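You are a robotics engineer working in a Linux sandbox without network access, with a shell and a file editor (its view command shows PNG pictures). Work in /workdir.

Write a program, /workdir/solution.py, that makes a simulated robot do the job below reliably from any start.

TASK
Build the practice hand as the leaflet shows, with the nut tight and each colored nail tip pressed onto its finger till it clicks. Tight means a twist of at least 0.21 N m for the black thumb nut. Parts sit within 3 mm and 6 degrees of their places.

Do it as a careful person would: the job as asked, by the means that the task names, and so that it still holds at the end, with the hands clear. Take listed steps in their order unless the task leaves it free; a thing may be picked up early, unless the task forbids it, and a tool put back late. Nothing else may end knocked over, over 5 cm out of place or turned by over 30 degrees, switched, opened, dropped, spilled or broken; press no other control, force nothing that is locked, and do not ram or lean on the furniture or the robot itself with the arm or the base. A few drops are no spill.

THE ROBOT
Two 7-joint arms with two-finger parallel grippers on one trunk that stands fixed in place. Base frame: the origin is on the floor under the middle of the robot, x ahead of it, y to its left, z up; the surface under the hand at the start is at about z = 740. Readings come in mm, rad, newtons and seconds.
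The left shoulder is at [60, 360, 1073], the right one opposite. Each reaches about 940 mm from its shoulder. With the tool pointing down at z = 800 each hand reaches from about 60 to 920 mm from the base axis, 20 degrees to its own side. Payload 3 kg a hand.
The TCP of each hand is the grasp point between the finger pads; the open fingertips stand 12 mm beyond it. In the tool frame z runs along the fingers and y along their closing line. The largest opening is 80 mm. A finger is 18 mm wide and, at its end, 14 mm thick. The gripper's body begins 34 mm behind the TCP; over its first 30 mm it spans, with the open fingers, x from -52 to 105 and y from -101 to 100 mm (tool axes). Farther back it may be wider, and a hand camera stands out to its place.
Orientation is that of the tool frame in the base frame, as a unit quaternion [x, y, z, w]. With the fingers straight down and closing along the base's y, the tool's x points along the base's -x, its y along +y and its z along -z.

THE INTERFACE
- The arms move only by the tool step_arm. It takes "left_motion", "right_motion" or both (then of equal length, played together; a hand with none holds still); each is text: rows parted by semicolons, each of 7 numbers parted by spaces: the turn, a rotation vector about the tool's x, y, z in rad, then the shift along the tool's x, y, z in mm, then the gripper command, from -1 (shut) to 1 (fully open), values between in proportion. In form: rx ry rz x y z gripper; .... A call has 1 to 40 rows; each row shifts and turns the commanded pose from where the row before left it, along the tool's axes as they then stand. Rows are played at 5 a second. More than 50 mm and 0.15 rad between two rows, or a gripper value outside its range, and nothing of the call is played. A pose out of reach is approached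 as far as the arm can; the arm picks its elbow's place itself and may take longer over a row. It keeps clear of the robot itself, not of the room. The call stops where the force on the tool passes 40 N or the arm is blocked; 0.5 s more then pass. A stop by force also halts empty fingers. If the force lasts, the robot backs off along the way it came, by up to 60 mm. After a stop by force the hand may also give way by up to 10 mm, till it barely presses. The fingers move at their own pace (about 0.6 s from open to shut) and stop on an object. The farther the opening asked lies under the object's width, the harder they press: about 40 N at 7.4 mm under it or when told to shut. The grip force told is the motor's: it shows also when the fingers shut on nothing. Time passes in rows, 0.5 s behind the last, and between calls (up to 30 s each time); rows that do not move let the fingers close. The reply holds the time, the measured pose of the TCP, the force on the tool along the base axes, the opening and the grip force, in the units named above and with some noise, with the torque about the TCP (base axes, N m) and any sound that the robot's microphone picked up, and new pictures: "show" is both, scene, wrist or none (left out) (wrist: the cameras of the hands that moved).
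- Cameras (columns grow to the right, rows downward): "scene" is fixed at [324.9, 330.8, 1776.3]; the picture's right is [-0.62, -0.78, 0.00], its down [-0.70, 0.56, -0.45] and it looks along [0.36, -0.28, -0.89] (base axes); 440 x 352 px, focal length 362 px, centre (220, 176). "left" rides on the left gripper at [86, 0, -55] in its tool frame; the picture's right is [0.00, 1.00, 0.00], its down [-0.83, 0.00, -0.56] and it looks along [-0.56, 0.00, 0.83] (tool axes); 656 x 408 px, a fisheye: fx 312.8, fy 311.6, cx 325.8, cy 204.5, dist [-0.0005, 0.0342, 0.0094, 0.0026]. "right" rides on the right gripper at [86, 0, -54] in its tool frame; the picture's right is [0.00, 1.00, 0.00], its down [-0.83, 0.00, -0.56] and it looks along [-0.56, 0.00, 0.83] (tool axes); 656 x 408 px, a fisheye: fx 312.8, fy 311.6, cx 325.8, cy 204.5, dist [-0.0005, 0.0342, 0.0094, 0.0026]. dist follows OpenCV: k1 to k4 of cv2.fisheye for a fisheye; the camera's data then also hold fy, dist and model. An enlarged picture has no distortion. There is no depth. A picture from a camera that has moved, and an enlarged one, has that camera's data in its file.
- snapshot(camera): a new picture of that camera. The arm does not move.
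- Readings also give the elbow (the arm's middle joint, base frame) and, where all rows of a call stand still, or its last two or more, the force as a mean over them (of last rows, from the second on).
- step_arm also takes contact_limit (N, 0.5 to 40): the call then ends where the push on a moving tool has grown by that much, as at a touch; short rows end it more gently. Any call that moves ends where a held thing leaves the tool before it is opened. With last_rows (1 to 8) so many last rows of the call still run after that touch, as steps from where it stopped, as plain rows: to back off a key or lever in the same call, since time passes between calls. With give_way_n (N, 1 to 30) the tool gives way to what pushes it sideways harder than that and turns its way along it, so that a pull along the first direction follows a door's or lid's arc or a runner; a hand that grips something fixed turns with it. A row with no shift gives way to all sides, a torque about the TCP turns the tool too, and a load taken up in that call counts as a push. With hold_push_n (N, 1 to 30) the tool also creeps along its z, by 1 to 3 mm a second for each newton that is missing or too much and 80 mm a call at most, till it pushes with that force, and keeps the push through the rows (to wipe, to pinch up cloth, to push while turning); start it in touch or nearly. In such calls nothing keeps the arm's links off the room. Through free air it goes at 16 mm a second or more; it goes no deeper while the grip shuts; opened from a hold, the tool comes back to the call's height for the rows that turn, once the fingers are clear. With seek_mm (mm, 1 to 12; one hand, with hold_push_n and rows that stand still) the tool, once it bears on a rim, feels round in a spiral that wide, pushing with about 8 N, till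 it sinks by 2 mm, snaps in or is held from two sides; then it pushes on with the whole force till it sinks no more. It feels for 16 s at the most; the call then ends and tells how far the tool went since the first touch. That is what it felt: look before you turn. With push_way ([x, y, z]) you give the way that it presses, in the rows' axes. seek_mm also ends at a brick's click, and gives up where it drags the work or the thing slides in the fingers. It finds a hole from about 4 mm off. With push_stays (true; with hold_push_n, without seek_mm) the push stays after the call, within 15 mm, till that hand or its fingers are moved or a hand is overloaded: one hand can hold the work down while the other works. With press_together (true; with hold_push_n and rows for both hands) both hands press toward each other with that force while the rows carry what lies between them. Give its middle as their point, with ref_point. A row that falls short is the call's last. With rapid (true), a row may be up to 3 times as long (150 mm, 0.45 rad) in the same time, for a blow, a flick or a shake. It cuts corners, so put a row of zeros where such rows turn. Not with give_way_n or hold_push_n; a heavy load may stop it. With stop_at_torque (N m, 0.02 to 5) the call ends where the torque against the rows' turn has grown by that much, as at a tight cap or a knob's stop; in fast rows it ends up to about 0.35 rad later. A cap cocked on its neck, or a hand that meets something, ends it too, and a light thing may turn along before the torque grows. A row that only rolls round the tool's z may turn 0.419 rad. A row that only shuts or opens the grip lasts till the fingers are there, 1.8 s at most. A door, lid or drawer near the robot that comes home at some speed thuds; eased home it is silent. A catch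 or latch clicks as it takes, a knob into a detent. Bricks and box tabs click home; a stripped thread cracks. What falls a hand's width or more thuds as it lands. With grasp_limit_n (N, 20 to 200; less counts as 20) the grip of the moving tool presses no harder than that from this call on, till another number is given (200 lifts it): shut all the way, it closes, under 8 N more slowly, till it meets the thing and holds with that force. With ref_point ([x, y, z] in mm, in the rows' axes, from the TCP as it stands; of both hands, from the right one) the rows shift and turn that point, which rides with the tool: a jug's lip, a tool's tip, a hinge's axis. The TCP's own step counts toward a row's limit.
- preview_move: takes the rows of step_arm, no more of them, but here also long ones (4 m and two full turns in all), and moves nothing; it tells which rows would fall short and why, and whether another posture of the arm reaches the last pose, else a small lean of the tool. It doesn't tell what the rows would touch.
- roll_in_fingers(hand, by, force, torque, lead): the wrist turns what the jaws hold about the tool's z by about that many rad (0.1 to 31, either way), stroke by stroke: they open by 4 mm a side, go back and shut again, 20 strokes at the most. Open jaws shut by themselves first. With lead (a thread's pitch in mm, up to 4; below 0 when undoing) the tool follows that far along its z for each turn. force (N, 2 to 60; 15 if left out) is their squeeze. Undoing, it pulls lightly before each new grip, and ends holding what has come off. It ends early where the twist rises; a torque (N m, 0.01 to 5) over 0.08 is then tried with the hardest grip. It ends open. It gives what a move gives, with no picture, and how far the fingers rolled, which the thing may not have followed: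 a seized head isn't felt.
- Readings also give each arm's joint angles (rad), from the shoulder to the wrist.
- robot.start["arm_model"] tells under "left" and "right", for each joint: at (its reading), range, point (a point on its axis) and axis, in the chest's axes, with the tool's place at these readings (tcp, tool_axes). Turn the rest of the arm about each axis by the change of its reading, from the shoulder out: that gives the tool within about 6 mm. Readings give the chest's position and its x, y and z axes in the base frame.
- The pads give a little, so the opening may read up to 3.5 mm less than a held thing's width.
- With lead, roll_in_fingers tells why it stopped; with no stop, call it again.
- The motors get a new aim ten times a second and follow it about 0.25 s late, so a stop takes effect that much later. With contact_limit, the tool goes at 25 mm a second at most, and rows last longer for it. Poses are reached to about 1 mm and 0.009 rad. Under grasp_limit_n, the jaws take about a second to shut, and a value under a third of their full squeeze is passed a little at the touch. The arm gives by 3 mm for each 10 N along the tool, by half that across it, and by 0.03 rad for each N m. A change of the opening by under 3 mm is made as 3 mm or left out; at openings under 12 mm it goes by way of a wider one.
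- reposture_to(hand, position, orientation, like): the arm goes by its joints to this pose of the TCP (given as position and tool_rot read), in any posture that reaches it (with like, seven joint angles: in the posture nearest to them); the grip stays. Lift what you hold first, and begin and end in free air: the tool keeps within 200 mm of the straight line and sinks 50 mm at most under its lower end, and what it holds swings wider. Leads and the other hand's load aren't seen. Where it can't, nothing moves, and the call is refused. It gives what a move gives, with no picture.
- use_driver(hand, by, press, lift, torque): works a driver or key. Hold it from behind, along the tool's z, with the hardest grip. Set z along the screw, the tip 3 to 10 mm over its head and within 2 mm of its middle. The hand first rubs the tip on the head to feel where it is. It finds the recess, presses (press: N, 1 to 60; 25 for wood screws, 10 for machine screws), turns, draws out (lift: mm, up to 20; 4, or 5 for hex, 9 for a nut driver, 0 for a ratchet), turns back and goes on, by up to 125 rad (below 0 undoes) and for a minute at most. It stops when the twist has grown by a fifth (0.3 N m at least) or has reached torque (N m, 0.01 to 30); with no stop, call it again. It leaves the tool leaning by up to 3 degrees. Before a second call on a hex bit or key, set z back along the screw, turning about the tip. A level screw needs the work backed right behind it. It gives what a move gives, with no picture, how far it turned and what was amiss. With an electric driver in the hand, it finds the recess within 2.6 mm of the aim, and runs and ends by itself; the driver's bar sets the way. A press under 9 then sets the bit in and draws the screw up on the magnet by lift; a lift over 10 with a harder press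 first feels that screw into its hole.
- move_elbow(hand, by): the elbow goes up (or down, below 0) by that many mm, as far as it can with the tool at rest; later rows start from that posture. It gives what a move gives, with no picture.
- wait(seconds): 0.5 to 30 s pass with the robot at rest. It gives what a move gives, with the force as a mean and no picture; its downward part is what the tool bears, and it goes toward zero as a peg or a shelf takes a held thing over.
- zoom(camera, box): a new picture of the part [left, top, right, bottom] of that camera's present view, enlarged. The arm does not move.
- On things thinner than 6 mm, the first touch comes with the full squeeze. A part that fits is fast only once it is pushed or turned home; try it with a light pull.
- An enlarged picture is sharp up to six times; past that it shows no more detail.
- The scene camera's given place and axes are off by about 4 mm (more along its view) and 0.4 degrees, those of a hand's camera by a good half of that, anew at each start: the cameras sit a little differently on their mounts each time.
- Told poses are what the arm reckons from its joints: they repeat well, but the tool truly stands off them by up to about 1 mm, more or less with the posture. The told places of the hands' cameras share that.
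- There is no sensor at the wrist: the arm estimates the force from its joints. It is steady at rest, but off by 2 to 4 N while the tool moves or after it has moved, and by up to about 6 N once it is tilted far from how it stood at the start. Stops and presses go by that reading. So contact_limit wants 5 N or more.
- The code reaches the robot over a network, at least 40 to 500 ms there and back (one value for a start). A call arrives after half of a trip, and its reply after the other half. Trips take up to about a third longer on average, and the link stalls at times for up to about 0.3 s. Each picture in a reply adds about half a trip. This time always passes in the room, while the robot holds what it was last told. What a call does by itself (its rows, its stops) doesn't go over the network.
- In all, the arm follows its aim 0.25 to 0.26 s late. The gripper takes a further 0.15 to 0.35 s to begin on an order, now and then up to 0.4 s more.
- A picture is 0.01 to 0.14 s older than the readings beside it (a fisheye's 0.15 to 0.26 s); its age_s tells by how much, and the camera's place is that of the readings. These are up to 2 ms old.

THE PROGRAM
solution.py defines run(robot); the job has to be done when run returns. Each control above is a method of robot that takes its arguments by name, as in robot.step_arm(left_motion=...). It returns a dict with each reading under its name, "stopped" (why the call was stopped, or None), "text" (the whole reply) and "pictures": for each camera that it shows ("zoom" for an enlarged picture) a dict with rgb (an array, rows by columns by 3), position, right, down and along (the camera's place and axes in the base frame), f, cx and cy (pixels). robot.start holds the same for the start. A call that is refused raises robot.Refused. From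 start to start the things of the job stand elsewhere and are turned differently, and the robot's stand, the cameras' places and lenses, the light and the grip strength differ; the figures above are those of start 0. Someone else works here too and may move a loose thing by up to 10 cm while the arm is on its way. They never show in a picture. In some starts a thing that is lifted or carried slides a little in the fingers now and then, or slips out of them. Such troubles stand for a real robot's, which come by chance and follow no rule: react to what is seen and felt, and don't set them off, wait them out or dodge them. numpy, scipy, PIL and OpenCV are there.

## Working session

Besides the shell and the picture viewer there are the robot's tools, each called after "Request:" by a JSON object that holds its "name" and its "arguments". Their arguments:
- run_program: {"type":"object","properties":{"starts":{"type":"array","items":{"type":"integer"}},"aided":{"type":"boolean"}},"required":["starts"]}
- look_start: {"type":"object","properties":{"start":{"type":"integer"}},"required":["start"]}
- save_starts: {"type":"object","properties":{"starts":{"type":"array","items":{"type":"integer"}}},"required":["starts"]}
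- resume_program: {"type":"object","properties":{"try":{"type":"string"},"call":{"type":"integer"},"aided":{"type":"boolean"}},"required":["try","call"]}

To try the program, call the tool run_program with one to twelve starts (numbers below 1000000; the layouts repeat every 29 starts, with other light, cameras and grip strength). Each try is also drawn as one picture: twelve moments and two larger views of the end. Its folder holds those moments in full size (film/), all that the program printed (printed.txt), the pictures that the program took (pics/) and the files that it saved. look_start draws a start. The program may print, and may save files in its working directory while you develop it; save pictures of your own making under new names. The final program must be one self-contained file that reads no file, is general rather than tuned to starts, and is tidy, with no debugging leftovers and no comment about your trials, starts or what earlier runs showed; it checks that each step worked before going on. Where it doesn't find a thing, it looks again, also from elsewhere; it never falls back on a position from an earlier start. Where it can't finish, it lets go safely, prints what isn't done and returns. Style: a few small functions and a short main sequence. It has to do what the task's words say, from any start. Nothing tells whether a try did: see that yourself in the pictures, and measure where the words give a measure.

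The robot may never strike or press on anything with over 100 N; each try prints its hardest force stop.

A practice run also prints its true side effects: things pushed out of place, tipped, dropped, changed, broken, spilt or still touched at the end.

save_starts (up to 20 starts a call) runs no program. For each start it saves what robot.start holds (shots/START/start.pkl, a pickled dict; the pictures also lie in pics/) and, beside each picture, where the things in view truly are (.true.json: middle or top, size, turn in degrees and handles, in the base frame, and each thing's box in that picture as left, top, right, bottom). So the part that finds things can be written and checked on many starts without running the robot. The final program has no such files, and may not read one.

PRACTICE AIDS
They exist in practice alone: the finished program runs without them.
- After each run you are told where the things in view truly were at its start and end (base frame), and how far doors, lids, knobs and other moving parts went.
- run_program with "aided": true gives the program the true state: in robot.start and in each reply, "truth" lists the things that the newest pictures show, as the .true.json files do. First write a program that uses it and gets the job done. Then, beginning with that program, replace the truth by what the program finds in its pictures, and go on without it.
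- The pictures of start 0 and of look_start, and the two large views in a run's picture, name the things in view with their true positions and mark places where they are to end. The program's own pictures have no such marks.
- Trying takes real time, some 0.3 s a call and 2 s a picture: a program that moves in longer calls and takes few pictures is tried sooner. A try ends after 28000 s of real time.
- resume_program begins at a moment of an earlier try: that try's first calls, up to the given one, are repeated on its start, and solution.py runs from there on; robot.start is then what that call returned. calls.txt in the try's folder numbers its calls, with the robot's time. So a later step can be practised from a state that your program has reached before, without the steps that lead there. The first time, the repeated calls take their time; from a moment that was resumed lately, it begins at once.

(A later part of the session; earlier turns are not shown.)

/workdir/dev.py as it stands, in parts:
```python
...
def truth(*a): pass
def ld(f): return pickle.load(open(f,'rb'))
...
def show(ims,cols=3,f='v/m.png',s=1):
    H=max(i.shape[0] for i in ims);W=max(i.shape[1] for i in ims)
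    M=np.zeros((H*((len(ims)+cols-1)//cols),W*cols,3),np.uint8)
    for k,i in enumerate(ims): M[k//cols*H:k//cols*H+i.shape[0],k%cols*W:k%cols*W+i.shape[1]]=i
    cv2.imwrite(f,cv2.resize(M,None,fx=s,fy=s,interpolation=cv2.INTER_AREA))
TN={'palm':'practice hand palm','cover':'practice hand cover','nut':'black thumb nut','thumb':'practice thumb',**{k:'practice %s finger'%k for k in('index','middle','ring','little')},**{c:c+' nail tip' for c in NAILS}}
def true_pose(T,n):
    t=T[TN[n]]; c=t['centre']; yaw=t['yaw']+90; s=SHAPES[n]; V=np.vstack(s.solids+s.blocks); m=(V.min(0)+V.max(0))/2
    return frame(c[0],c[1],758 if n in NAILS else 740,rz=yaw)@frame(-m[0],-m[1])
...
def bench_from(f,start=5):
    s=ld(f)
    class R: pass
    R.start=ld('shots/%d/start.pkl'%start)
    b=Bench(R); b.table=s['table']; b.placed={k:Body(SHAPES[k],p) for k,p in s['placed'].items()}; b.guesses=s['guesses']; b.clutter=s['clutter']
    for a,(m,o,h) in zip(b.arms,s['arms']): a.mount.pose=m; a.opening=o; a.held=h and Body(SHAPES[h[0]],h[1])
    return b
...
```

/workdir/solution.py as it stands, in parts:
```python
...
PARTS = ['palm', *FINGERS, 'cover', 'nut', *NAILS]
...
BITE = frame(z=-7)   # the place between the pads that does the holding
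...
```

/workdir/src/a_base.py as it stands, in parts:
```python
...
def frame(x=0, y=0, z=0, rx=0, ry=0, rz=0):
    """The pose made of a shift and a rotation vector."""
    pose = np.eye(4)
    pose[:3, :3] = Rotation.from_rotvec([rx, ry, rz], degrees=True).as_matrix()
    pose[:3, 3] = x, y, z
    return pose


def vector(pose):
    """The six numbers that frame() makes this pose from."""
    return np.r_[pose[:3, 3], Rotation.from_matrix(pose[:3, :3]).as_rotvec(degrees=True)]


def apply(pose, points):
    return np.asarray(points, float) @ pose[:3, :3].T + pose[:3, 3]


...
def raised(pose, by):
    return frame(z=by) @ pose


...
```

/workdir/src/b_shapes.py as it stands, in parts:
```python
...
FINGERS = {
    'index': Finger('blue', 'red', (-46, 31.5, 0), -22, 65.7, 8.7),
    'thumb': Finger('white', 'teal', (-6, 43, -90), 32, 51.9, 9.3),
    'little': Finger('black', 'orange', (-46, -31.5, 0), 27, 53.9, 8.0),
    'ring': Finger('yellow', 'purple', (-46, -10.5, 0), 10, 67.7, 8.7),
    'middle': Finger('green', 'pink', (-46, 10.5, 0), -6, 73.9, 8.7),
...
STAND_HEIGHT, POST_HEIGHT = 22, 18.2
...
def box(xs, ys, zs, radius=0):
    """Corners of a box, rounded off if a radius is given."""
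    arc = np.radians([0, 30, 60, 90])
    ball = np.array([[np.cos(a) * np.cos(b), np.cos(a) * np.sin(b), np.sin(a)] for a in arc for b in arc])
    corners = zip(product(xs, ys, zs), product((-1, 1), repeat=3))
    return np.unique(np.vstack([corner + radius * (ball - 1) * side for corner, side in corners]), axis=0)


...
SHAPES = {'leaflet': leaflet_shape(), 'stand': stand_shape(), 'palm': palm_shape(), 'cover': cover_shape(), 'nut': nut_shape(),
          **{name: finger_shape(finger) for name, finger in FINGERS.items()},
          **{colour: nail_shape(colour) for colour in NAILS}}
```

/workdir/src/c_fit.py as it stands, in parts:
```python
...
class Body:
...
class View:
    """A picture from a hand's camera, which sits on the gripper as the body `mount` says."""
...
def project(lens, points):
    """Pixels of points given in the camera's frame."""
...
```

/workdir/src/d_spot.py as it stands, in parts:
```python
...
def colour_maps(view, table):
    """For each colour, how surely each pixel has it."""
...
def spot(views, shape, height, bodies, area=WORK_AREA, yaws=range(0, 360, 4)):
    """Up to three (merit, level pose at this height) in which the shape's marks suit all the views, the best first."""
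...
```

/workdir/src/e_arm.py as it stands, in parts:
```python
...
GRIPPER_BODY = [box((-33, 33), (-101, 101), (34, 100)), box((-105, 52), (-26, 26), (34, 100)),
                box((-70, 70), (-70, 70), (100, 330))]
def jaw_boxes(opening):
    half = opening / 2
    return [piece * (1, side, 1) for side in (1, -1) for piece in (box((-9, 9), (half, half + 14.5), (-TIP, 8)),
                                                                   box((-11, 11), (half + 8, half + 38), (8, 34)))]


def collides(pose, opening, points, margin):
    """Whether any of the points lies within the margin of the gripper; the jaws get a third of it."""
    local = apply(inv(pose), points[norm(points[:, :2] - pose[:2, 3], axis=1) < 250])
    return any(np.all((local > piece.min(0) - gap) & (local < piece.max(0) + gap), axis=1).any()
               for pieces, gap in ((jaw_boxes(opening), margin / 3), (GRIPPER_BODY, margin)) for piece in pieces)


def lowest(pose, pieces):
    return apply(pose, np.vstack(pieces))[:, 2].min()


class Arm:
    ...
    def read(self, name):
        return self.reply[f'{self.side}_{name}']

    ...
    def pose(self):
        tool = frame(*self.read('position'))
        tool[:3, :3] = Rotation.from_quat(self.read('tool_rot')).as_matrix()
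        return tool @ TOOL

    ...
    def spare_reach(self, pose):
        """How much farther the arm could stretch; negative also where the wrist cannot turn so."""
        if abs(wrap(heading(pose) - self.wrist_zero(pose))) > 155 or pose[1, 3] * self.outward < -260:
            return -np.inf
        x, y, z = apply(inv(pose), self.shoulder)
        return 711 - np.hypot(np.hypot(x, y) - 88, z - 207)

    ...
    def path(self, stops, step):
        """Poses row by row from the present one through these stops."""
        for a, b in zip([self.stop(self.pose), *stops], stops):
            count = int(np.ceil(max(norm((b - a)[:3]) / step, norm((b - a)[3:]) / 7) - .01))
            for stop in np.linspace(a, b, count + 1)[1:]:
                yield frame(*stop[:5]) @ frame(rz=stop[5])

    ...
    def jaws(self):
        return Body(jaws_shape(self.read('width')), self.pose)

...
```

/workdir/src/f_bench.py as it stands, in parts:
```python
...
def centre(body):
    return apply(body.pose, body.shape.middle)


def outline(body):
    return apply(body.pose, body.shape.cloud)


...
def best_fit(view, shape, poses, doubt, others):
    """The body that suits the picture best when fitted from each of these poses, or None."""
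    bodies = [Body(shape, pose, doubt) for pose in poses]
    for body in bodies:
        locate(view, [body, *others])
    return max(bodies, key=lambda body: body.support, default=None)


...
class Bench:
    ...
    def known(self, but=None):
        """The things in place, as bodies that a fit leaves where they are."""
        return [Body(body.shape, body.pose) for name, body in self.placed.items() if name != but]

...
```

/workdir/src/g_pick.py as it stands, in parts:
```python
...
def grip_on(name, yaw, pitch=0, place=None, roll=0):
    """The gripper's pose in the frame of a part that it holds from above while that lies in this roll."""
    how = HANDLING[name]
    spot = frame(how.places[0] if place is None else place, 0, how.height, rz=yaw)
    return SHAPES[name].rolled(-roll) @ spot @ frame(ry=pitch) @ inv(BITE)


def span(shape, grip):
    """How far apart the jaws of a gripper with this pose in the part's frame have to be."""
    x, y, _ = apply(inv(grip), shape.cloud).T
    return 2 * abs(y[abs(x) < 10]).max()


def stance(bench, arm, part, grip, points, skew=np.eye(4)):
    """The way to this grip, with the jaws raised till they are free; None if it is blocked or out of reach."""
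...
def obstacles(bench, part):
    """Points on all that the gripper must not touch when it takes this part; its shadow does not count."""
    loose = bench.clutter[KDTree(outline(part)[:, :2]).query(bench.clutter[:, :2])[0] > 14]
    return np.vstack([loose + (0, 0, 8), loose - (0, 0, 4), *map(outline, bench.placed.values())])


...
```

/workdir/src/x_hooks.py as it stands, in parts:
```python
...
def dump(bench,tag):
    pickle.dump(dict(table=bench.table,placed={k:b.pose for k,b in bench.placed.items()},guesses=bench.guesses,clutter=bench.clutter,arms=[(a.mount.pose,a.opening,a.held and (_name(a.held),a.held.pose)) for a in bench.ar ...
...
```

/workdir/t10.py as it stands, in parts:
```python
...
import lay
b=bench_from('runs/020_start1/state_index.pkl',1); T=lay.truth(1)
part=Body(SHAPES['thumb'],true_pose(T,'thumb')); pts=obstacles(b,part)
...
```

View /workdir/runs/021_start1/pics/000_scene.png

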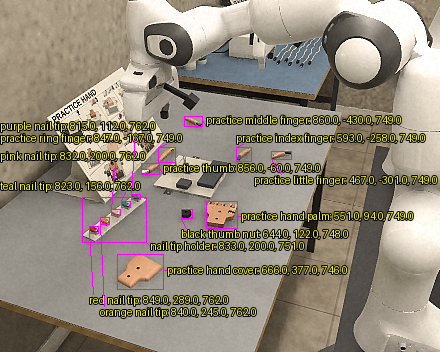

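View /workdir/runs/021_start1/pics/000_right.png

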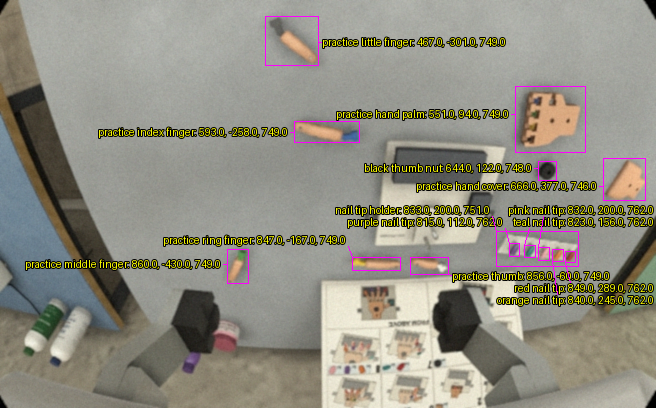

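```bash
cd /workdir; grep -h -A6 TRANSFER runs/0*/log.txt | cut -c1-200 | head -60; cat > t11.py <<'E'
from dev import *
import lay
b=bench_from('runs/020_start1/state_index.pkl',1); T=lay.truth(1)
part=Body(SHAPES['thumb'],true_pose(T,'thumb')); pts=obstacles(b,part); R=b.arms[1]
groups={k:outline(x) for k,x in b.placed.items()}
loose=b.clutter[KDTree(outline(part)[:, :2]).query(b.clutter[:, :2])[0] > 14]; groups['loose']=np.vstack([loose+(0,0,8),loose-(0,0,4)])
print(loose[norm(loose[:,:2]-centre(part)[:2],axis=1)<60][:,:2].round().tolist()[:40])
for yaw in (0,180):
 for sw in (-75,-60,-45,45,60,75):
  for pitch,lean in product((-24,-12,0,12,24),(-24,-16,-8,0,8,16,24)):
    skew = frame(ry=-pitch) @ frame(rz=sw) @ frame(rx=lean) @ frame(ry=pitch)
    og=grip_on('thumb',yaw,pitch,-30)@BITE@skew@inv(BITE); pose=raised(part.pose@og,4)
    sp=span(part.shape,og)
    if R.spare_reach(pose)>0:
        print(yaw,sw,pitch,lean,'reach %.0f span %.0f'%(R.spare_reach(pose),sp),'low %.1f %.1f'%(lowest(pose,jaw_boxes(min(80,sp+7)))-b.table,lowest(pose,GRIPPER_BODY)-b.table),[k for k,g in groups.items() if collides(pose,min(80,sp+7),g,5)])
E
python3 t11.py
```

```text
[101] TRANSFER ring right grip [-52.   0.  14.   0.   0.   0.] there [ 0.  0.  0.  0. -0. -0.] to [ 684.27 -106.33  740.41    0.      0.     60.  ]
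[103]   fit v32 ring moved [-1.09 -0.58  0.24  0.   -0.   -0.11] at [ 683.22 -107.3   740.71    0.     -0.     82.32] sup 0.91
[105]     step_arm right {'contact_limit': 9} t 240.3 [675.7, -158.6, 755.2] F [-0.6, -1.5, -0.1] w 31.2 STOP None {}
[106]   joint [ 0.24  0.   -0.16  0.    0.    0.03] sup 0.94
[106]    TRUTH ring mine-true [-0.79 -1.28  0.41] yaw 0.3 tilt 0 true [681.0, -133.0, 749.0] -8.0 [740.0, 758.0]
[110]     step_arm right {'contact_limit': 7} t 248.4 [657.8, -151.7, 755.7] F [-0.3, -1.3, 0.0] w 15.6 STOP None {}
[115]   best v34 ring of 1 at [ 684.53 -106.2   740.96   -0.     -0.     58.98] sup 0.95
--
[40] TRANSFER index right grip [-27.27  -0.    13.96   9.42  -0.   179.75] there [ 0. -0.  0. -0. -0. -0.] to [ 678.43 -173.25  740.33    0.      0.    150.  ]
[42]   fit v14 index moved [ 0.63  0.06  0.28 -0.    0.    0.03] at [ 815.3  -181.38  741.1    -0.      0.    147.63] sup 0.98
[44]     step_arm right {'contact_limit': 9} t 102.9 [837.7, -195.5, 755.2] F [2.2, -2.0, -0.1] w 31.4 STOP None {}
[45]   joint [-0.26 -0.03 -0.83 -0.    0.    0.  ] sup 0.94
[45]    TRUTH index mine-true [ 0.47 -0.4   0.13] yaw -0.4 tilt 0 true [836.0, -197.0, 749.0] 58.0 [740.0, 758.0]
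[49]     step_arm right {'contact_limit': 7} t 111.3 [701.8, -186.5, 755.4] F [0.8, -1.3, -0.4] w 16.5 STOP None {}
[54]   best v16 index of 1 at [ 678.8  -173.78  741.04   -0.      0.    150.01] sup 0.93
--
[75] TRANSFER thumb right grip [-30.   0.  14.   0.   0.   0.] there [-0.  0.  0.  0.  0.  0.] to [ 632.8  -214.2   740.33    0.      0.      0.  ]
[77]   fit v23 thumb moved [-0.28  0.11  0.64 -0.   -0.    0.  ] at [ 731.47 -286.63  740.95   -0.     -0.      3.9 ] sup 0.94
[79]     step_arm right {'contact_limit': 9} t 165.8 [701.4, -289.7, 754.9] F [1.0, 0.2, 1.4] w 31.9 STOP None {}
[80]   joint [ 0.62  0.02 -0.73  0.    0.   -0.05] sup 0.91
[80]    TRUTH thumb mine-true [-1.13 -0.91  0.07] yaw -0.1 tilt 0 true [714.0, -290.0, 749.0] -86.0 [740.0, 758.0]
[84]     step_arm right {'contact_limit': 7} t 174.0 [602.2, -214.3, 755.4] F [1.4, 0.6, 0.6] w 17.9 STOP None {}
[89]   best v25 thumb of 1 at [ 633.02 -214.3   740.55   -0.     -0.     -0.01] sup 0.92
--
[20] TRANSFER palm right grip [33.  0. 17.  0.  0.  0.] there [ 0. -0.  0.  0. -0. -0.] to [528.67  97.92 740.46   0.     0.   120.  ]
[23]   fit v10 palm moved [-1.1  -0.81 -0.1  -0.    0.   -0.42] at [552.49  88.82 740.36  -0.    -0.    95.81] sup 0.97
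[25]     step_arm right {'contact_limit': 9} t 50.8 [549.0, 121.7, 757.1] F [-0.5, 0.9, 0.2] w 64.0 STOP None {}
[26]   joint [-0.11  0.12  0.49  0.    0.    0.01] sup 0.60
[26]    TRUTH palm mine-true [ 0.98 -1.32  0.35] yaw -0.2 tilt 0 true [551.0, 94.0, 749.0] 6.0 [740.0, 758.0]
[30]     step_arm right {'contact_limit': 7} t 57.9 [512.1, 127.1, 757.5] F [0.5, -1.7, 0.8] w 50.7 STOP None {}
[36]   best v12 palm of 1 at [528.18  99.64 740.24   0.     0.   120.19] sup 0.99
--
[61] TRANSFER index right grip [-28.   0.  14.   0.   0.   0.] there [-0.  0.  0. -0.  0. -0.] to [ 586.67 -248.98  740.46    0.      0.     90.  ]
[63]   fit v19 index moved [-0.62 -1.33  0.21 -0.   -0.   -0.29] at [ 601.62 -235.56  740.36    0.     -0.     76.1 ] sup 0.93
[65]     step_arm right {'contact_limit': 9} t 135.8 [595.2, -262.4, 754.5] F [0.4, -1.2, 2.1] w 31.2 STOP None {}
[66]   joint [-0.01  0.09  0.04 -0.    0.   -0.06] sup 0.85
[66]    TRUTH index mine-true [ 0.05 -2.43  0.26] yaw -1.0 tilt 0 true [593.0, -258.0, 749.0] -13.0 [740.0, 758.0]
[70]     step_arm right {'contact_limit': 7} t 142.6 [587.0, -276.0, 754.5] F [0.7, -0.1, 1.6] w 16.8 STOP None {}
[75]   best v21 index of 1 at [ 585.63 -248.11  741.11   -0.      0.     90.06] sup 0.96
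--
[16] TRANSFER palm left grip [33.  0. 17.  0.  0.  0.] there [ 0. -0. -0.  0.  0. 12.] to [493.78 217.24 739.73   0.     0.     0.  ]
[18]   fit v8 palm moved [-0.05  0.02 -0.   -0.    0.   -0.02] at [494.09 152.61 739.93  -0.     0.    -5.58] sup 0.98
[20]     step_arm left {'contact_limit': 9} t 45.1 [528.0, 148.7, 770.4] F [0.0, -0.3, 0.8] w 64.1 STOP stopped in row 5 (left hand): the force on the tool changed by as much as was asked; the command
[20] LOST palm something is in the way of the jaws
[23]   best v9 palm of 1 at [494.09 152.75 740.22  -0.     0.    -5.78] sup 0.99
[23] TRANSFER palm left grip [33.  0. 17.  0.  0.  0.] there [-0.  0.  0.  0. -0. 12.] to [493.78 217.24 739.73   0.     0.     0.  ]
[25]   fit v10 palm moved [ 0.36  0.16 -0.11 -0.    0.   -0.01] at [494.46 152.88 740.11  -0.     0.    -5.79] sup 0.98
[27]     step_arm left {'contact_limit': 9} t 53.7 [527.4, 149.2, 770.6] F [1.8, -1.1, -0.7] w 64.0 STOP stopped in row 4 (left hand): the force on the tool changed by as much as was asked; the comman
[27] LOST palm something is in the way of the jaws
[30]   best v11 palm of 1 at [494.17 152.88 740.05  -0.     0.    -5.64] sup 0.99
[32]   fit v12 palm moved [ 0.49 -0.33 -0.06  0.   -0.    0.04] at [494.63 152.5  739.99   0.     0.    -5.6 ] sup 0.99
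[34]     step_arm left {'contact_limit': 9} t 67.7 [527.7, 149.4, 756.5] F [0.2, 0.5, 0.7] w 64.0 STOP None {}
--
[117] TRANSFER ring left grip [-52.   0.  14.   0.   0.   0.] there [ 0. -0.  0. -0.  0. 30.] to [ 525.16 -216.63  739.73    0.      0.      0.  ]
[120]   fit v36 ring moved [ 0.01  0.07  0.28  0.   -0.    0.14] at [ 559.8  -179.49  740.4    -0.     -0.    -17.35] sup 0.96
[122]     step_arm left {'contact_limit': 9} t 268.6 [509.7, -164.5, 753.8] F [1.7, -1.5, 0.2] w 31.6 STOP None {}
[123]   joint [ 0.36  0.1  -0.35  0.    0.   -0.04] sup 0.95
[123]    TRUTH ring mine-true [-1.14  0.08 -0.11] yaw -0.4 tilt 0 true [535.0, -172.0, 749.0] -107.0 [740.0, 758.0]
[127]     step_arm left {'contact_limit': 7} t 276.6 [473.1, -217.0, 754.0] F [0.8, -0.8, 3.6] w 15.6 STOP None {}
[127]    FING before [('index', [572.0, 3.0], -112.0), ('little', [579.0, -84.0], -63.0), ('ring', [500.0, -218.0], -91.0), ('middle', [587.0, -279.0], -21.0)]
[]
0 -75 -24 -16 reach 1 span 61 low -11.0 -1.7 ['stand', 'palm', 'index']
0 -75 -24 -8 reach 8 span 68 low -5.1 1.7 ['stand', 'palm']
0 -75 -24 0 reach 14 span 83 low 2.0 5.3 ['stand', 'palm']
0 -75 -24 8 reach 19 span 84 low -5.5 1.7 ['stand', 'palm']
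0 -75 -24 16 reach 22 span 89 low -12.7 -1.7 ['stand', 'palm']
0 -75 -24 24 reach 24 span 90 low -19.4 -8.6 ['stand', 'palm']
0 -60 -24 -24 reach 12 span 49 low -14.4 -8.6 ['stand', 'palm']
0 -60 -24 -16 reach 14 span 50 low -9.5 -1.7 ['stand', 'palm']
0 -60 -24 -8 reach 16 span 50 low -3.9 1.7 ['stand', 'palm']
0 -60 -24 0 reach 17 span 50 low 2.0 5.3 ['stand', 'palm']
0 -60 -24 8 reach 16 span 50 low -3.9 1.7 ['stand', 'palm']
0 -60 -24 16 reach 15 span 58 low -10.6 -1.7 ['stand', 'palm']
0 -60 -24 24 reach 12 span 59 low -16.6 -8.6 ['stand', 'palm']
0 -45 -24 -24 reach 24 span 38 low -12.3 -8.6 ['stand', 'palm', 'index']
0 -45 -24 -16 reach 22 span 42 low -8.3 -1.7 ['stand', 'palm']
0 -45 -24 -8 reach 19 span 45 low -3.5 1.7 ['stand', 'palm']
0 -45 -24 0 reach 14 span 45 low 2.0 5.3 ['stand', 'palm']
0 -45 -24 8 reach 9 span 45 low -3.5 1.7 ['stand', 'palm']
0 -45 -24 16 reach 2 span 45 low -8.8 -1.7 ['leaflet', 'stand', 'palm']
0 45 -12 -24 reach 3 span 43 low -12.0 -0.2 ['leaflet', 'stand', 'palm', 'loose']
0 45 0 -24 reach 14 span 43 low -10.3 6.9 ['stand', 'palm']
0 45 12 -24 reach 20 span 43 low -11.9 -0.2 ['stand', 'palm']
0 45 12 -16 reach 3 span 43 low -7.1 14.7 ['stand', 'palm']
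0 45 24 -24 reach 21 span 43 low -13.2 -8.6 ['stand', 'palm']
0 45 24 -16 reach 5 span 43 low -8.5 5.8 ['stand', 'palm']
0 60 0 -24 reach 8 span 85 low -16.5 6.9 ['stand', 'palm', 'loose']
0 60 12 -24 reach 22 span 85 low -18.1 -0.2 ['stand', 'palm', 'loose']
0 60 12 -16 reach 7 span 88 low -11.3 14.7 ['stand', 'palm']
0 60 24 -24 reach 29 span 49 low -14.4 -8.6 ['stand', 'palm']
0 60 24 -16 reach 17 span 88 low -12.7 5.8 ['stand', 'palm']
0 60 24 -8 reach 1 span 89 low -5.5 20.3 ['stand', 'palm']
0 75 12 -24 reach 19 span 92 low -18.1 -0.2 ['stand', 'palm']
0 75 12 -16 reach 7 span 94 low -11.3 14.7 ['stand', 'palm']
0 75 24 -24 reach 32 span 91 low -19.4 -8.6 ['stand', 'palm']
0 75 24 -16 reach 23 span 94 low -12.7 5.8 ['stand', 'palm']
0 75 24 -8 reach 11 span 97 low -5.5 20.3 ['stand', 'palm']
180 -75 24 -24 reach 24 span 90 low -19.4 -8.6 ['stand', 'palm']
180 -75 24 -16 reach 22 span 89 low -12.7 5.8 ['stand', 'palm']
180 -75 24 -8 reach 19 span 84 low -5.5 20.3 ['stand', 'palm']
180 -75 24 0 reach 14 span 83 low 2.0 26.8 ['stand', 'palm']
180 -75 24 8 reach 8 span 68 low -5.1 20.3 ['stand', 'palm']
180 -75 24 16 reach 1 span 61 low -11.0 5.8 ['stand', 'palm']
180 -60 24 -24 reach 12 span 59 low -16.6 -8.6 ['leaflet', 'stand', 'palm']
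180 -60 24 -16 reach 15 span 58 low -10.6 5.8 ['stand', 'palm']
180 -60 24 -8 reach 16 span 50 low -3.9 20.3 ['stand', 'palm']
180 -60 24 0 reach 17 span 50 low 2.0 26.8 ['stand', 'palm']
180 -60 24 8 reach 16 span 50 low -3.9 20.3 ['stand', 'palm']
180 -60 24 16 reach 14 span 50 low -9.5 5.8 ['stand', 'palm']
180 -60 24 24 reach 12 span 49 low -14.4 -8.6 ['stand', 'palm']
180 -45 24 -16 reach 2 span 45 low -8.8 5.8 ['leaflet', 'palm']
180 -45 24 -8 reach 9 span 45 low -3.5 20.3 ['stand', 'palm']
180 -45 24 0 reach 14 span 45 low 2.0 26.8 ['stand', 'palm']
180 -45 24 8 reach 19 span 45 low -3.5 20.3 ['stand', 'palm']
180 -45 24 16 reach 22 span 42 low -8.3 5.8 ['stand', 'palm']
180 -45 24 24 reach 24 span 38 low -12.3 -8.6 ['stand', 'palm', 'index']
180 45 -24 16 reach 5 span 43 low -8.5 -1.7 ['stand', 'palm']
180 45 -24 24 reach 21 span 43 low -13.2 -8.6 ['stand', 'palm']
180 45 -12 16 reach 3 span 43 low -7.1 14.7 ['stand', 'palm']
180 45 -12 24 reach 20 span 43 low -11.9 -0.2 ['stand', 'palm']
180 45 0 24 reach 14 span 43 low -10.3 6.9 ['stand', 'palm']
180 45 12 24 reach 3 span 43 low -12.0 -0.2 ['stand', 'palm', 'loose']
180 60 -24 8 reach 1 span 89 low -5.5 1.7 ['stand', 'palm']
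180 60 -24 16 reach 17 span 88 low -12.7 -1.7 ['stand', 'palm']
180 60 -24 24 reach 29 span 49 low -14.4 -8.6 ['stand', 'palm']
180 60 -12 16 reach 7 span 88 low -11.3 14.7 ['stand', 'palm']
180 60 -12 24 reach 22 span 85 low -18.1 -0.2 ['stand', 'palm', 'loose']
180 60 0 24 reach 8 span 85 low -16.5 6.9 ['stand', 'palm', 'loose']
180 75 -24 8 reach 11 span 97 low -5.5 1.7 ['stand', 'palm']
180 75 -24 16 reach 23 span 94 low -12.7 -1.7 ['stand', 'palm']
180 75 -24 24 reach 32 span 91 low -19.4 -8.6 ['stand', 'palm', 'index']
180 75 -12 16 reach 7 span 94 low -11.3 14.7 ['stand', 'palm']
180 75 -12 24 reach 19 span 92 low -18.1 -0.2 ['stand', 'palm']
```

```bash
cd /workdir; f=$(ls runs/*/grip0.pkl); echo $f; python3 - <<'E'
from dev import *
import glob
d=os.path.dirname(glob.glob('runs/*/grip0.pkl')[0]); ims=[]
for k in range(3):
    z=ld(d+'/grip%d.pkl'%k); im=np.ascontiguousarray(np.asarray(z['rgb'])[:,:,::-1]); s=2; im=cv2.resize(im,None,fx=s,fy=s,interpolation=cv2.INTER_CUBIC)
    A=np.column_stack([z[a] for a in('right','down','along')]); print(im.shape,z['f'],vector(z['grip']))
    for B,c in zip(GRIPPER_BODY,((0,255,0),(0,255,255),(255,0,0))):
        u=project(z,(apply(z['grip'],B)-z['position'])@A)*s
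        for i in range(8):
            for j in range(i):
                if (B[i]!=B[j]).sum()==1: cv2.line(im,tuple(u[i].astype(int)),tuple(u[j].astype(int)),c,1)
    ims.append(im)
show(ims,3,s=.75)
E
```

```text
runs/018_start3/grip0.pkl
(704, 880, 3) 1071.5 [ 618.2   -59.1  1000.3     0.    -80.1     0.12]
(704, 880, 3) 1071.5 [ 618.8   -58.8  1000.3   -61.96  -62.1    73.81]
(704, 880, 3) 1071.5 [ 618.4   -58.8  1000.     61.87  -61.6   -73.7 ]
```

View /workdir/v/m.png

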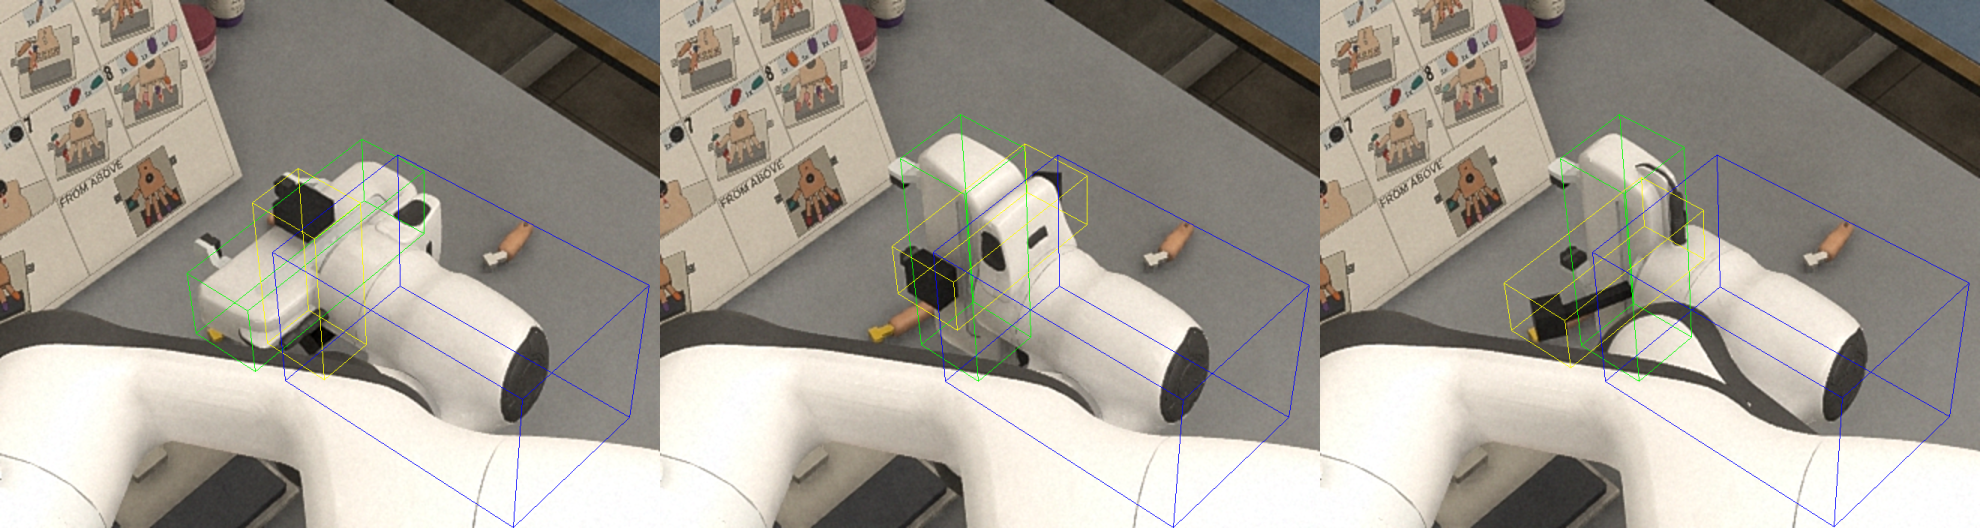

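```bash
cd /workdir; cat > t11.py <<'E'
from dev import *
import lay
from collections import Counter
for st in ('index','cal'):
  b=bench_from('runs/020_start1/state_%s.pkl'%st,1); T=lay.truth(1)
  for name in ('thumb','ring'):
    part=Body(SHAPES[name],true_pose(T,name)); pts=obstacles(b,part); R=b.arms[1]
    pts=pts[norm(pts[:,:2]-centre(part)[:2],axis=1)<300]
    ok=[];t=time.time()
    for yaw,sw,pitch,lean,place in product((0,180),range(-75,76,15),range(-30,31,3),(0,-4,4,-8,8,-12,12),(13,4,-15,-30,8-FINGERS[name].length)):
        skew = frame(ry=-pitch) @ frame(rz=sw) @ frame(rx=lean) @ frame(ry=pitch)
        w=stance(b,R,part,grip_on(name,yaw,pitch,place),pts,skew)
        if w: ok.append((yaw,sw,pitch,lean,place,round(w.opening),round(R.spare_reach(w.pose)),round(w.pose[2,3]-b.table)))
    print(st,name,len(ok),time.time()-t); print(sorted(ok,key=lambda o:abs(o[1])+abs(o[2])+2*abs(o[3]))[:25])
E
python3 t11.py
```

```text
index thumb 0 2.9478304386138916
[]
index ring 166 12.958563327789307
[(0, 0, 0, 12, 13, 26, 30, 18), (0, 0, 0, 12, 4, 25, 27, 18), (180, 0, 0, -12, 13, 26, 30, 18), (180, 0, 0, -12, 4, 25, 27, 18), (180, -15, -9, -8, 4, 29, 28, 18), (180, -15, -12, -8, 13, 26, 35, 18), (180, -30, -15, 0, 13, 35, 29, 17), (180, -45, -3, 0, 13, 57, 3, 14), (180, -30, -18, 0, 13, 35, 34, 16), (180, -30, -12, -4, 13, 34, 31, 17), (180, -30, -12, -4, 4, 44, 28, 17), (180, -45, -6, 0, 13, 57, 11, 14), (180, -45, -6, 0, 4, 55, 9, 14), (180, -30, -21, 0, 13, 35, 40, 16), (180, 30, 6, -8, 13, 35, 23, 18), (180, -30, -15, -4, 13, 34, 37, 17), (180, -30, -15, -4, 4, 44, 34, 17), (180, -45, -9, 0, 13, 57, 20, 14), (180, -45, -9, 0, 4, 55, 17, 14), (180, -45, -9, 0, -15, 55, 11, 17), (180, -30, -24, 0, 13, 42, 45, 18), (180, -30, -24, 0, 4, 46, 43, 18), (180, 30, 9, -8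, 13, 35, 24, 18), (180, -45, -3, -4, 13, 56, 9, 17), (180, -45, -3, -4, 4, 55, 6, 18)]
cal thumb 13 2.780100107192993
[(180, -45, 18, 0, -43.9, 60, 7, 15), (180, -45, 21, 0, -15, 57, 1, 16), (180, -45, 21, 0, -43.9, 60, 14, 16), (180, -45, 18, -4, -43.9, 60, 5, 18), (180, -45, 27, 0, 4, 67, 3, 16), (180, -45, 21, 4, -15, 50, 4, 18), (180, -45, 30, 0, 13, 67, 4, 17), (180, -45, 30, 0, 4, 68, 9, 17), (180, -60, 18, 0, -30, 64, 3, 15), (180, -60, 21, 0, -15, 79, 2, 16), (180, -60, 24, 0, -15, 80, 9, 17), (180, -60, 18, -4, -30, 57, 3, 18), (180, -60, 18, 4, -30, 57, 3, 18)]
cal ring 230 11.689203262329102
[(0, 0, 0, 12, 13, 26, 30, 18), (0, 0, 0, 12, 4, 25, 27, 18), (180, 0, 0, -12, 13, 26, 30, 18), (180, 0, 0, -12, 4, 25, 27, 18), (180, 0, 0, -12, -30, 26, 15, 18), (180, -15, -9, -8, 4, 29, 28, 18), (180, -15, -12, -8, 13, 26, 35, 18), (180, -30, -15, 0, 13, 35, 29, 17), (180, -30, 0, -8, 13, 34, 11, 18), (180, -45, -3, 0, 13, 57, 3, 14), (180, -30, -18, 0, 13, 35, 34, 16), (180, -30, -3, -8, 13, 34, 19, 18), (180, -30, -12, -4, 13, 34, 31, 17), (180, -30, -12, -4, 4, 44, 28, 17), (180, -45, -6, 0, 13, 57, 11, 14), (180, -45, -6, 0, 4, 55, 9, 14), (180, -30, -21, 0, 13, 35, 40, 16), (0, 30, -6, 8, 13, 35, 23, 18), (180, -30, -6, -8, 13, 34, 26, 18), (180, 30, 6, -8, 13, 35, 23, 18), (180, -30, -15, -4, 13, 34, 37, 17), (180, -30, -15, -4, 4, 44, 34, 17), (180, -45, -9, 0, 13, 57, 20, 14), (180, -45, -9, 0, 4, 55, 17, 14), (180, -45, -9, 0, -15, 55, 11, 17)]
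```

```bash
cd /workdir; cat > mklay.py <<'E'
from dev import *
import lay
out={}
for n in range(20):
    s=ld('shots/%d/start.pkl'%n)
    class R: start=s
    b=Bench(R); looks=[]
    for a in b.arms:
        v=View(s['pictures'][a.side],a.read('position'),a.mount); v.colours=colour_maps(v,740); looks.append((v,a.jaws()))
    for name, height, yaws, doubt in (('leaflet', 0, range(-36, 37, 3), (4, 15, .1, .1, .3, 2)),('stand', STAND_HEIGHT, range(0, 360, 4), (5, 7, 1, .01, .01, 2))):
        fits = [best_fit(view, SHAPES[name], [pose], doubt, [jaws]) for view, jaws in looks for _, pose in spot([view], SHAPES[name], 740 + height, b.known(), yaws=yaws)]
        best=max(fits,key=lambda x:x.support,default=None)
        if best and best.support>.5: b.placed[name]=best
    T=lay.truth(n)
    out[n]=dict({k:x.pose for k,x in b.placed.items()},**{k:true_pose(T,k) for k in PARTS if TN[k] in T})
    h=T.get('nail tip holder'); out[n]['holder']=h and frame(*h['centre'][:2],740,rz=h['yaw'])
    print(n,{k:(vector(x.pose)[[0,1,5]].round().tolist(),round(x.support,2)) for k,x in b.placed.items()},len(out[n]),T.get('leaflet',{}).get('centre'),h and (h['centre'][:2],h['yaw']))
pickle.dump(out,open('layouts.pkl','wb'))
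E
python3 mklay.py
```

```text
0 {'leaflet': ([869.0, 77.0, 15.0], np.float64(0.97)), 'stand': ([688.0, 110.0, -0.0], np.float64(0.96))} 16 [961.0, 100.0, 873.0] None
1 {'leaflet': ([901.0, -61.0, -0.0], np.float64(1.0)), 'stand': ([742.0, -92.0, -0.0], np.float64(0.99))} 16 None ([833.0, 200.0], -101.0)
2 {'leaflet': ([887.0, 9.0, 7.0], np.float64(1.0)), 'stand': ([744.0, 13.0, -0.0], np.float64(0.98))} 16 [977.0, 16.0, 873.0] ([796.0, 279.0], -92.0)
3 {'leaflet': ([823.0, -55.0, -1.0], np.float64(1.0)), 'stand': ([644.0, 60.0, -0.0], np.float64(1.0))} 16 None ([673.0, 382.0], -84.0)
4 {'leaflet': ([904.0, -63.0, -1.0], np.float64(1.0)), 'stand': ([689.0, -42.0, -0.0], np.float64(0.99))} 16 None ([815.0, 224.0], -101.0)
5 {'leaflet': ([874.0, -26.0, -6.0], np.float64(1.0)), 'stand': ([687.0, -40.0, 0.0], np.float64(0.99))} 16 None ([791.0, 212.0], -89.0)
6 {'leaflet': ([876.0, -91.0, 6.0], np.float64(1.0)), 'stand': ([689.0, 10.0, 0.0], np.float64(0.98))} 16 [968.0, -84.0, 873.0] ([743.0, 278.0], -97.0)
7 {'leaflet': ([906.0, -176.0, 5.0], np.float64(0.98)), 'stand': ([693.0, -87.0, -0.0], np.float64(1.0))} 16 None ([795.0, 152.0], -74.0)
8 {'leaflet': ([848.0, 26.0, -1.0], np.float64(1.0)), 'stand': ([690.0, -41.0, -0.0], np.float64(1.0))} 16 None ([791.0, 199.0], -84.0)
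9 {'leaflet': ([815.0, -167.0, -1.0], np.float64(0.97)), 'stand': ([640.0, -90.0, 0.0], np.float64(1.0))} 16 [905.0, -161.0, 873.0] ([759.0, 196.0], -99.0)
10 {'leaflet': ([856.0, -55.0, 2.0], np.float64(1.0)), 'stand': ([638.0, -39.0, -0.0], np.float64(0.99))} 16 [948.0, -50.0, 873.0] ([803.0, 149.0], -90.0)
11 {'leaflet': ([817.0, -117.0, -3.0], np.float64(1.0))} 15 [911.0, -122.0, 873.0] ([741.0, 201.0], -95.0)
12 {'leaflet': ([920.0, -74.0, -2.0], np.float64(0.97)), 'stand': ([739.0, -41.0, -0.0], np.float64(0.99))} 16 [1014.0, -77.0, 873.0] None
13 {'leaflet': ([826.0, -40.0, -4.0], np.float64(1.0)), 'stand': ([690.0, 59.0, 0.0], np.float64(0.99))} 16 [922.0, -41.0, 873.0] None
14 {'leaflet': ([888.0, -40.0, 4.0], np.float64(1.0)), 'stand': ([691.0, 59.0, -0.0], np.float64(1.0))} 16 [982.0, -35.0, 873.0] ([743.0, 335.0], -99.0)
15 {'leaflet': ([826.0, -102.0, -0.0], np.float64(1.0)), 'stand': ([691.0, -40.0, -0.0], np.float64(0.99))} 16 None None
16 {'leaflet': ([899.0, -142.0, -5.0], np.float64(1.0)), 'stand': ([691.0, -41.0, -0.0], np.float64(1.0))} 16 None ([813.0, 203.0], -82.0)
17 {'leaflet': ([859.0, 6.0, -2.0], np.float64(1.0)), 'stand': ([644.0, 11.0, 0.0], np.float64(0.99))} 16 [949.0, -1.0, 873.0] ([766.0, 234.0], -93.0)
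18 {'leaflet': ([906.0, 55.0, 3.0], np.float64(1.0)), 'stand': ([688.0, 110.0, 0.0], np.float64(0.98))} 16 None None
19 {'leaflet': ([846.0, -124.0, 2.0], np.float64(1.0)), 'stand': ([688.0, -42.0, -0.0], np.float64(0.99))} 16 [942.0, -114.0, 873.0] ([765.0, 205.0], -94.0)
```

```bash
cd /workdir; python3 - <<'E'
from dev import *
L=ld('layouts.pkl'); ims=[]
for n,l in L.items():
    im=np.full((300,520,3),255,np.uint8)
    def px(p): return np.c_[260-p[:,1]*.4,(1000-p[:,0])*.45].astype(int)
    for k,p in l.items():
        if p is None: continue
        c=box((-112,112),(-24,24),(0,1)) if k=='holder' else SHAPES[k].cloud if k!='leaflet' else box((0,150),(-210,210),(0,1))
        cv2.polylines(im,[cv2.convexHull(px(apply(p,c)))],True,(0,0,0) if k in('leaflet','stand','holder') else (0,0,255) if k in FINGERS else (255,0,0),1)
    for sy in (360,-360):
        t=np.linspace(-1.5,1.5,80); cv2.polylines(im,[px(np.c_[60+798*np.cos(t),sy+798*np.sin(t)])],False,(0,200,0),1)
    cv2.putText(im,str(n),(5,20),0,.7,(0,0,0),2); ims.append(im)
show(ims,4,s=.95)
E
```

```text
(no output)
```

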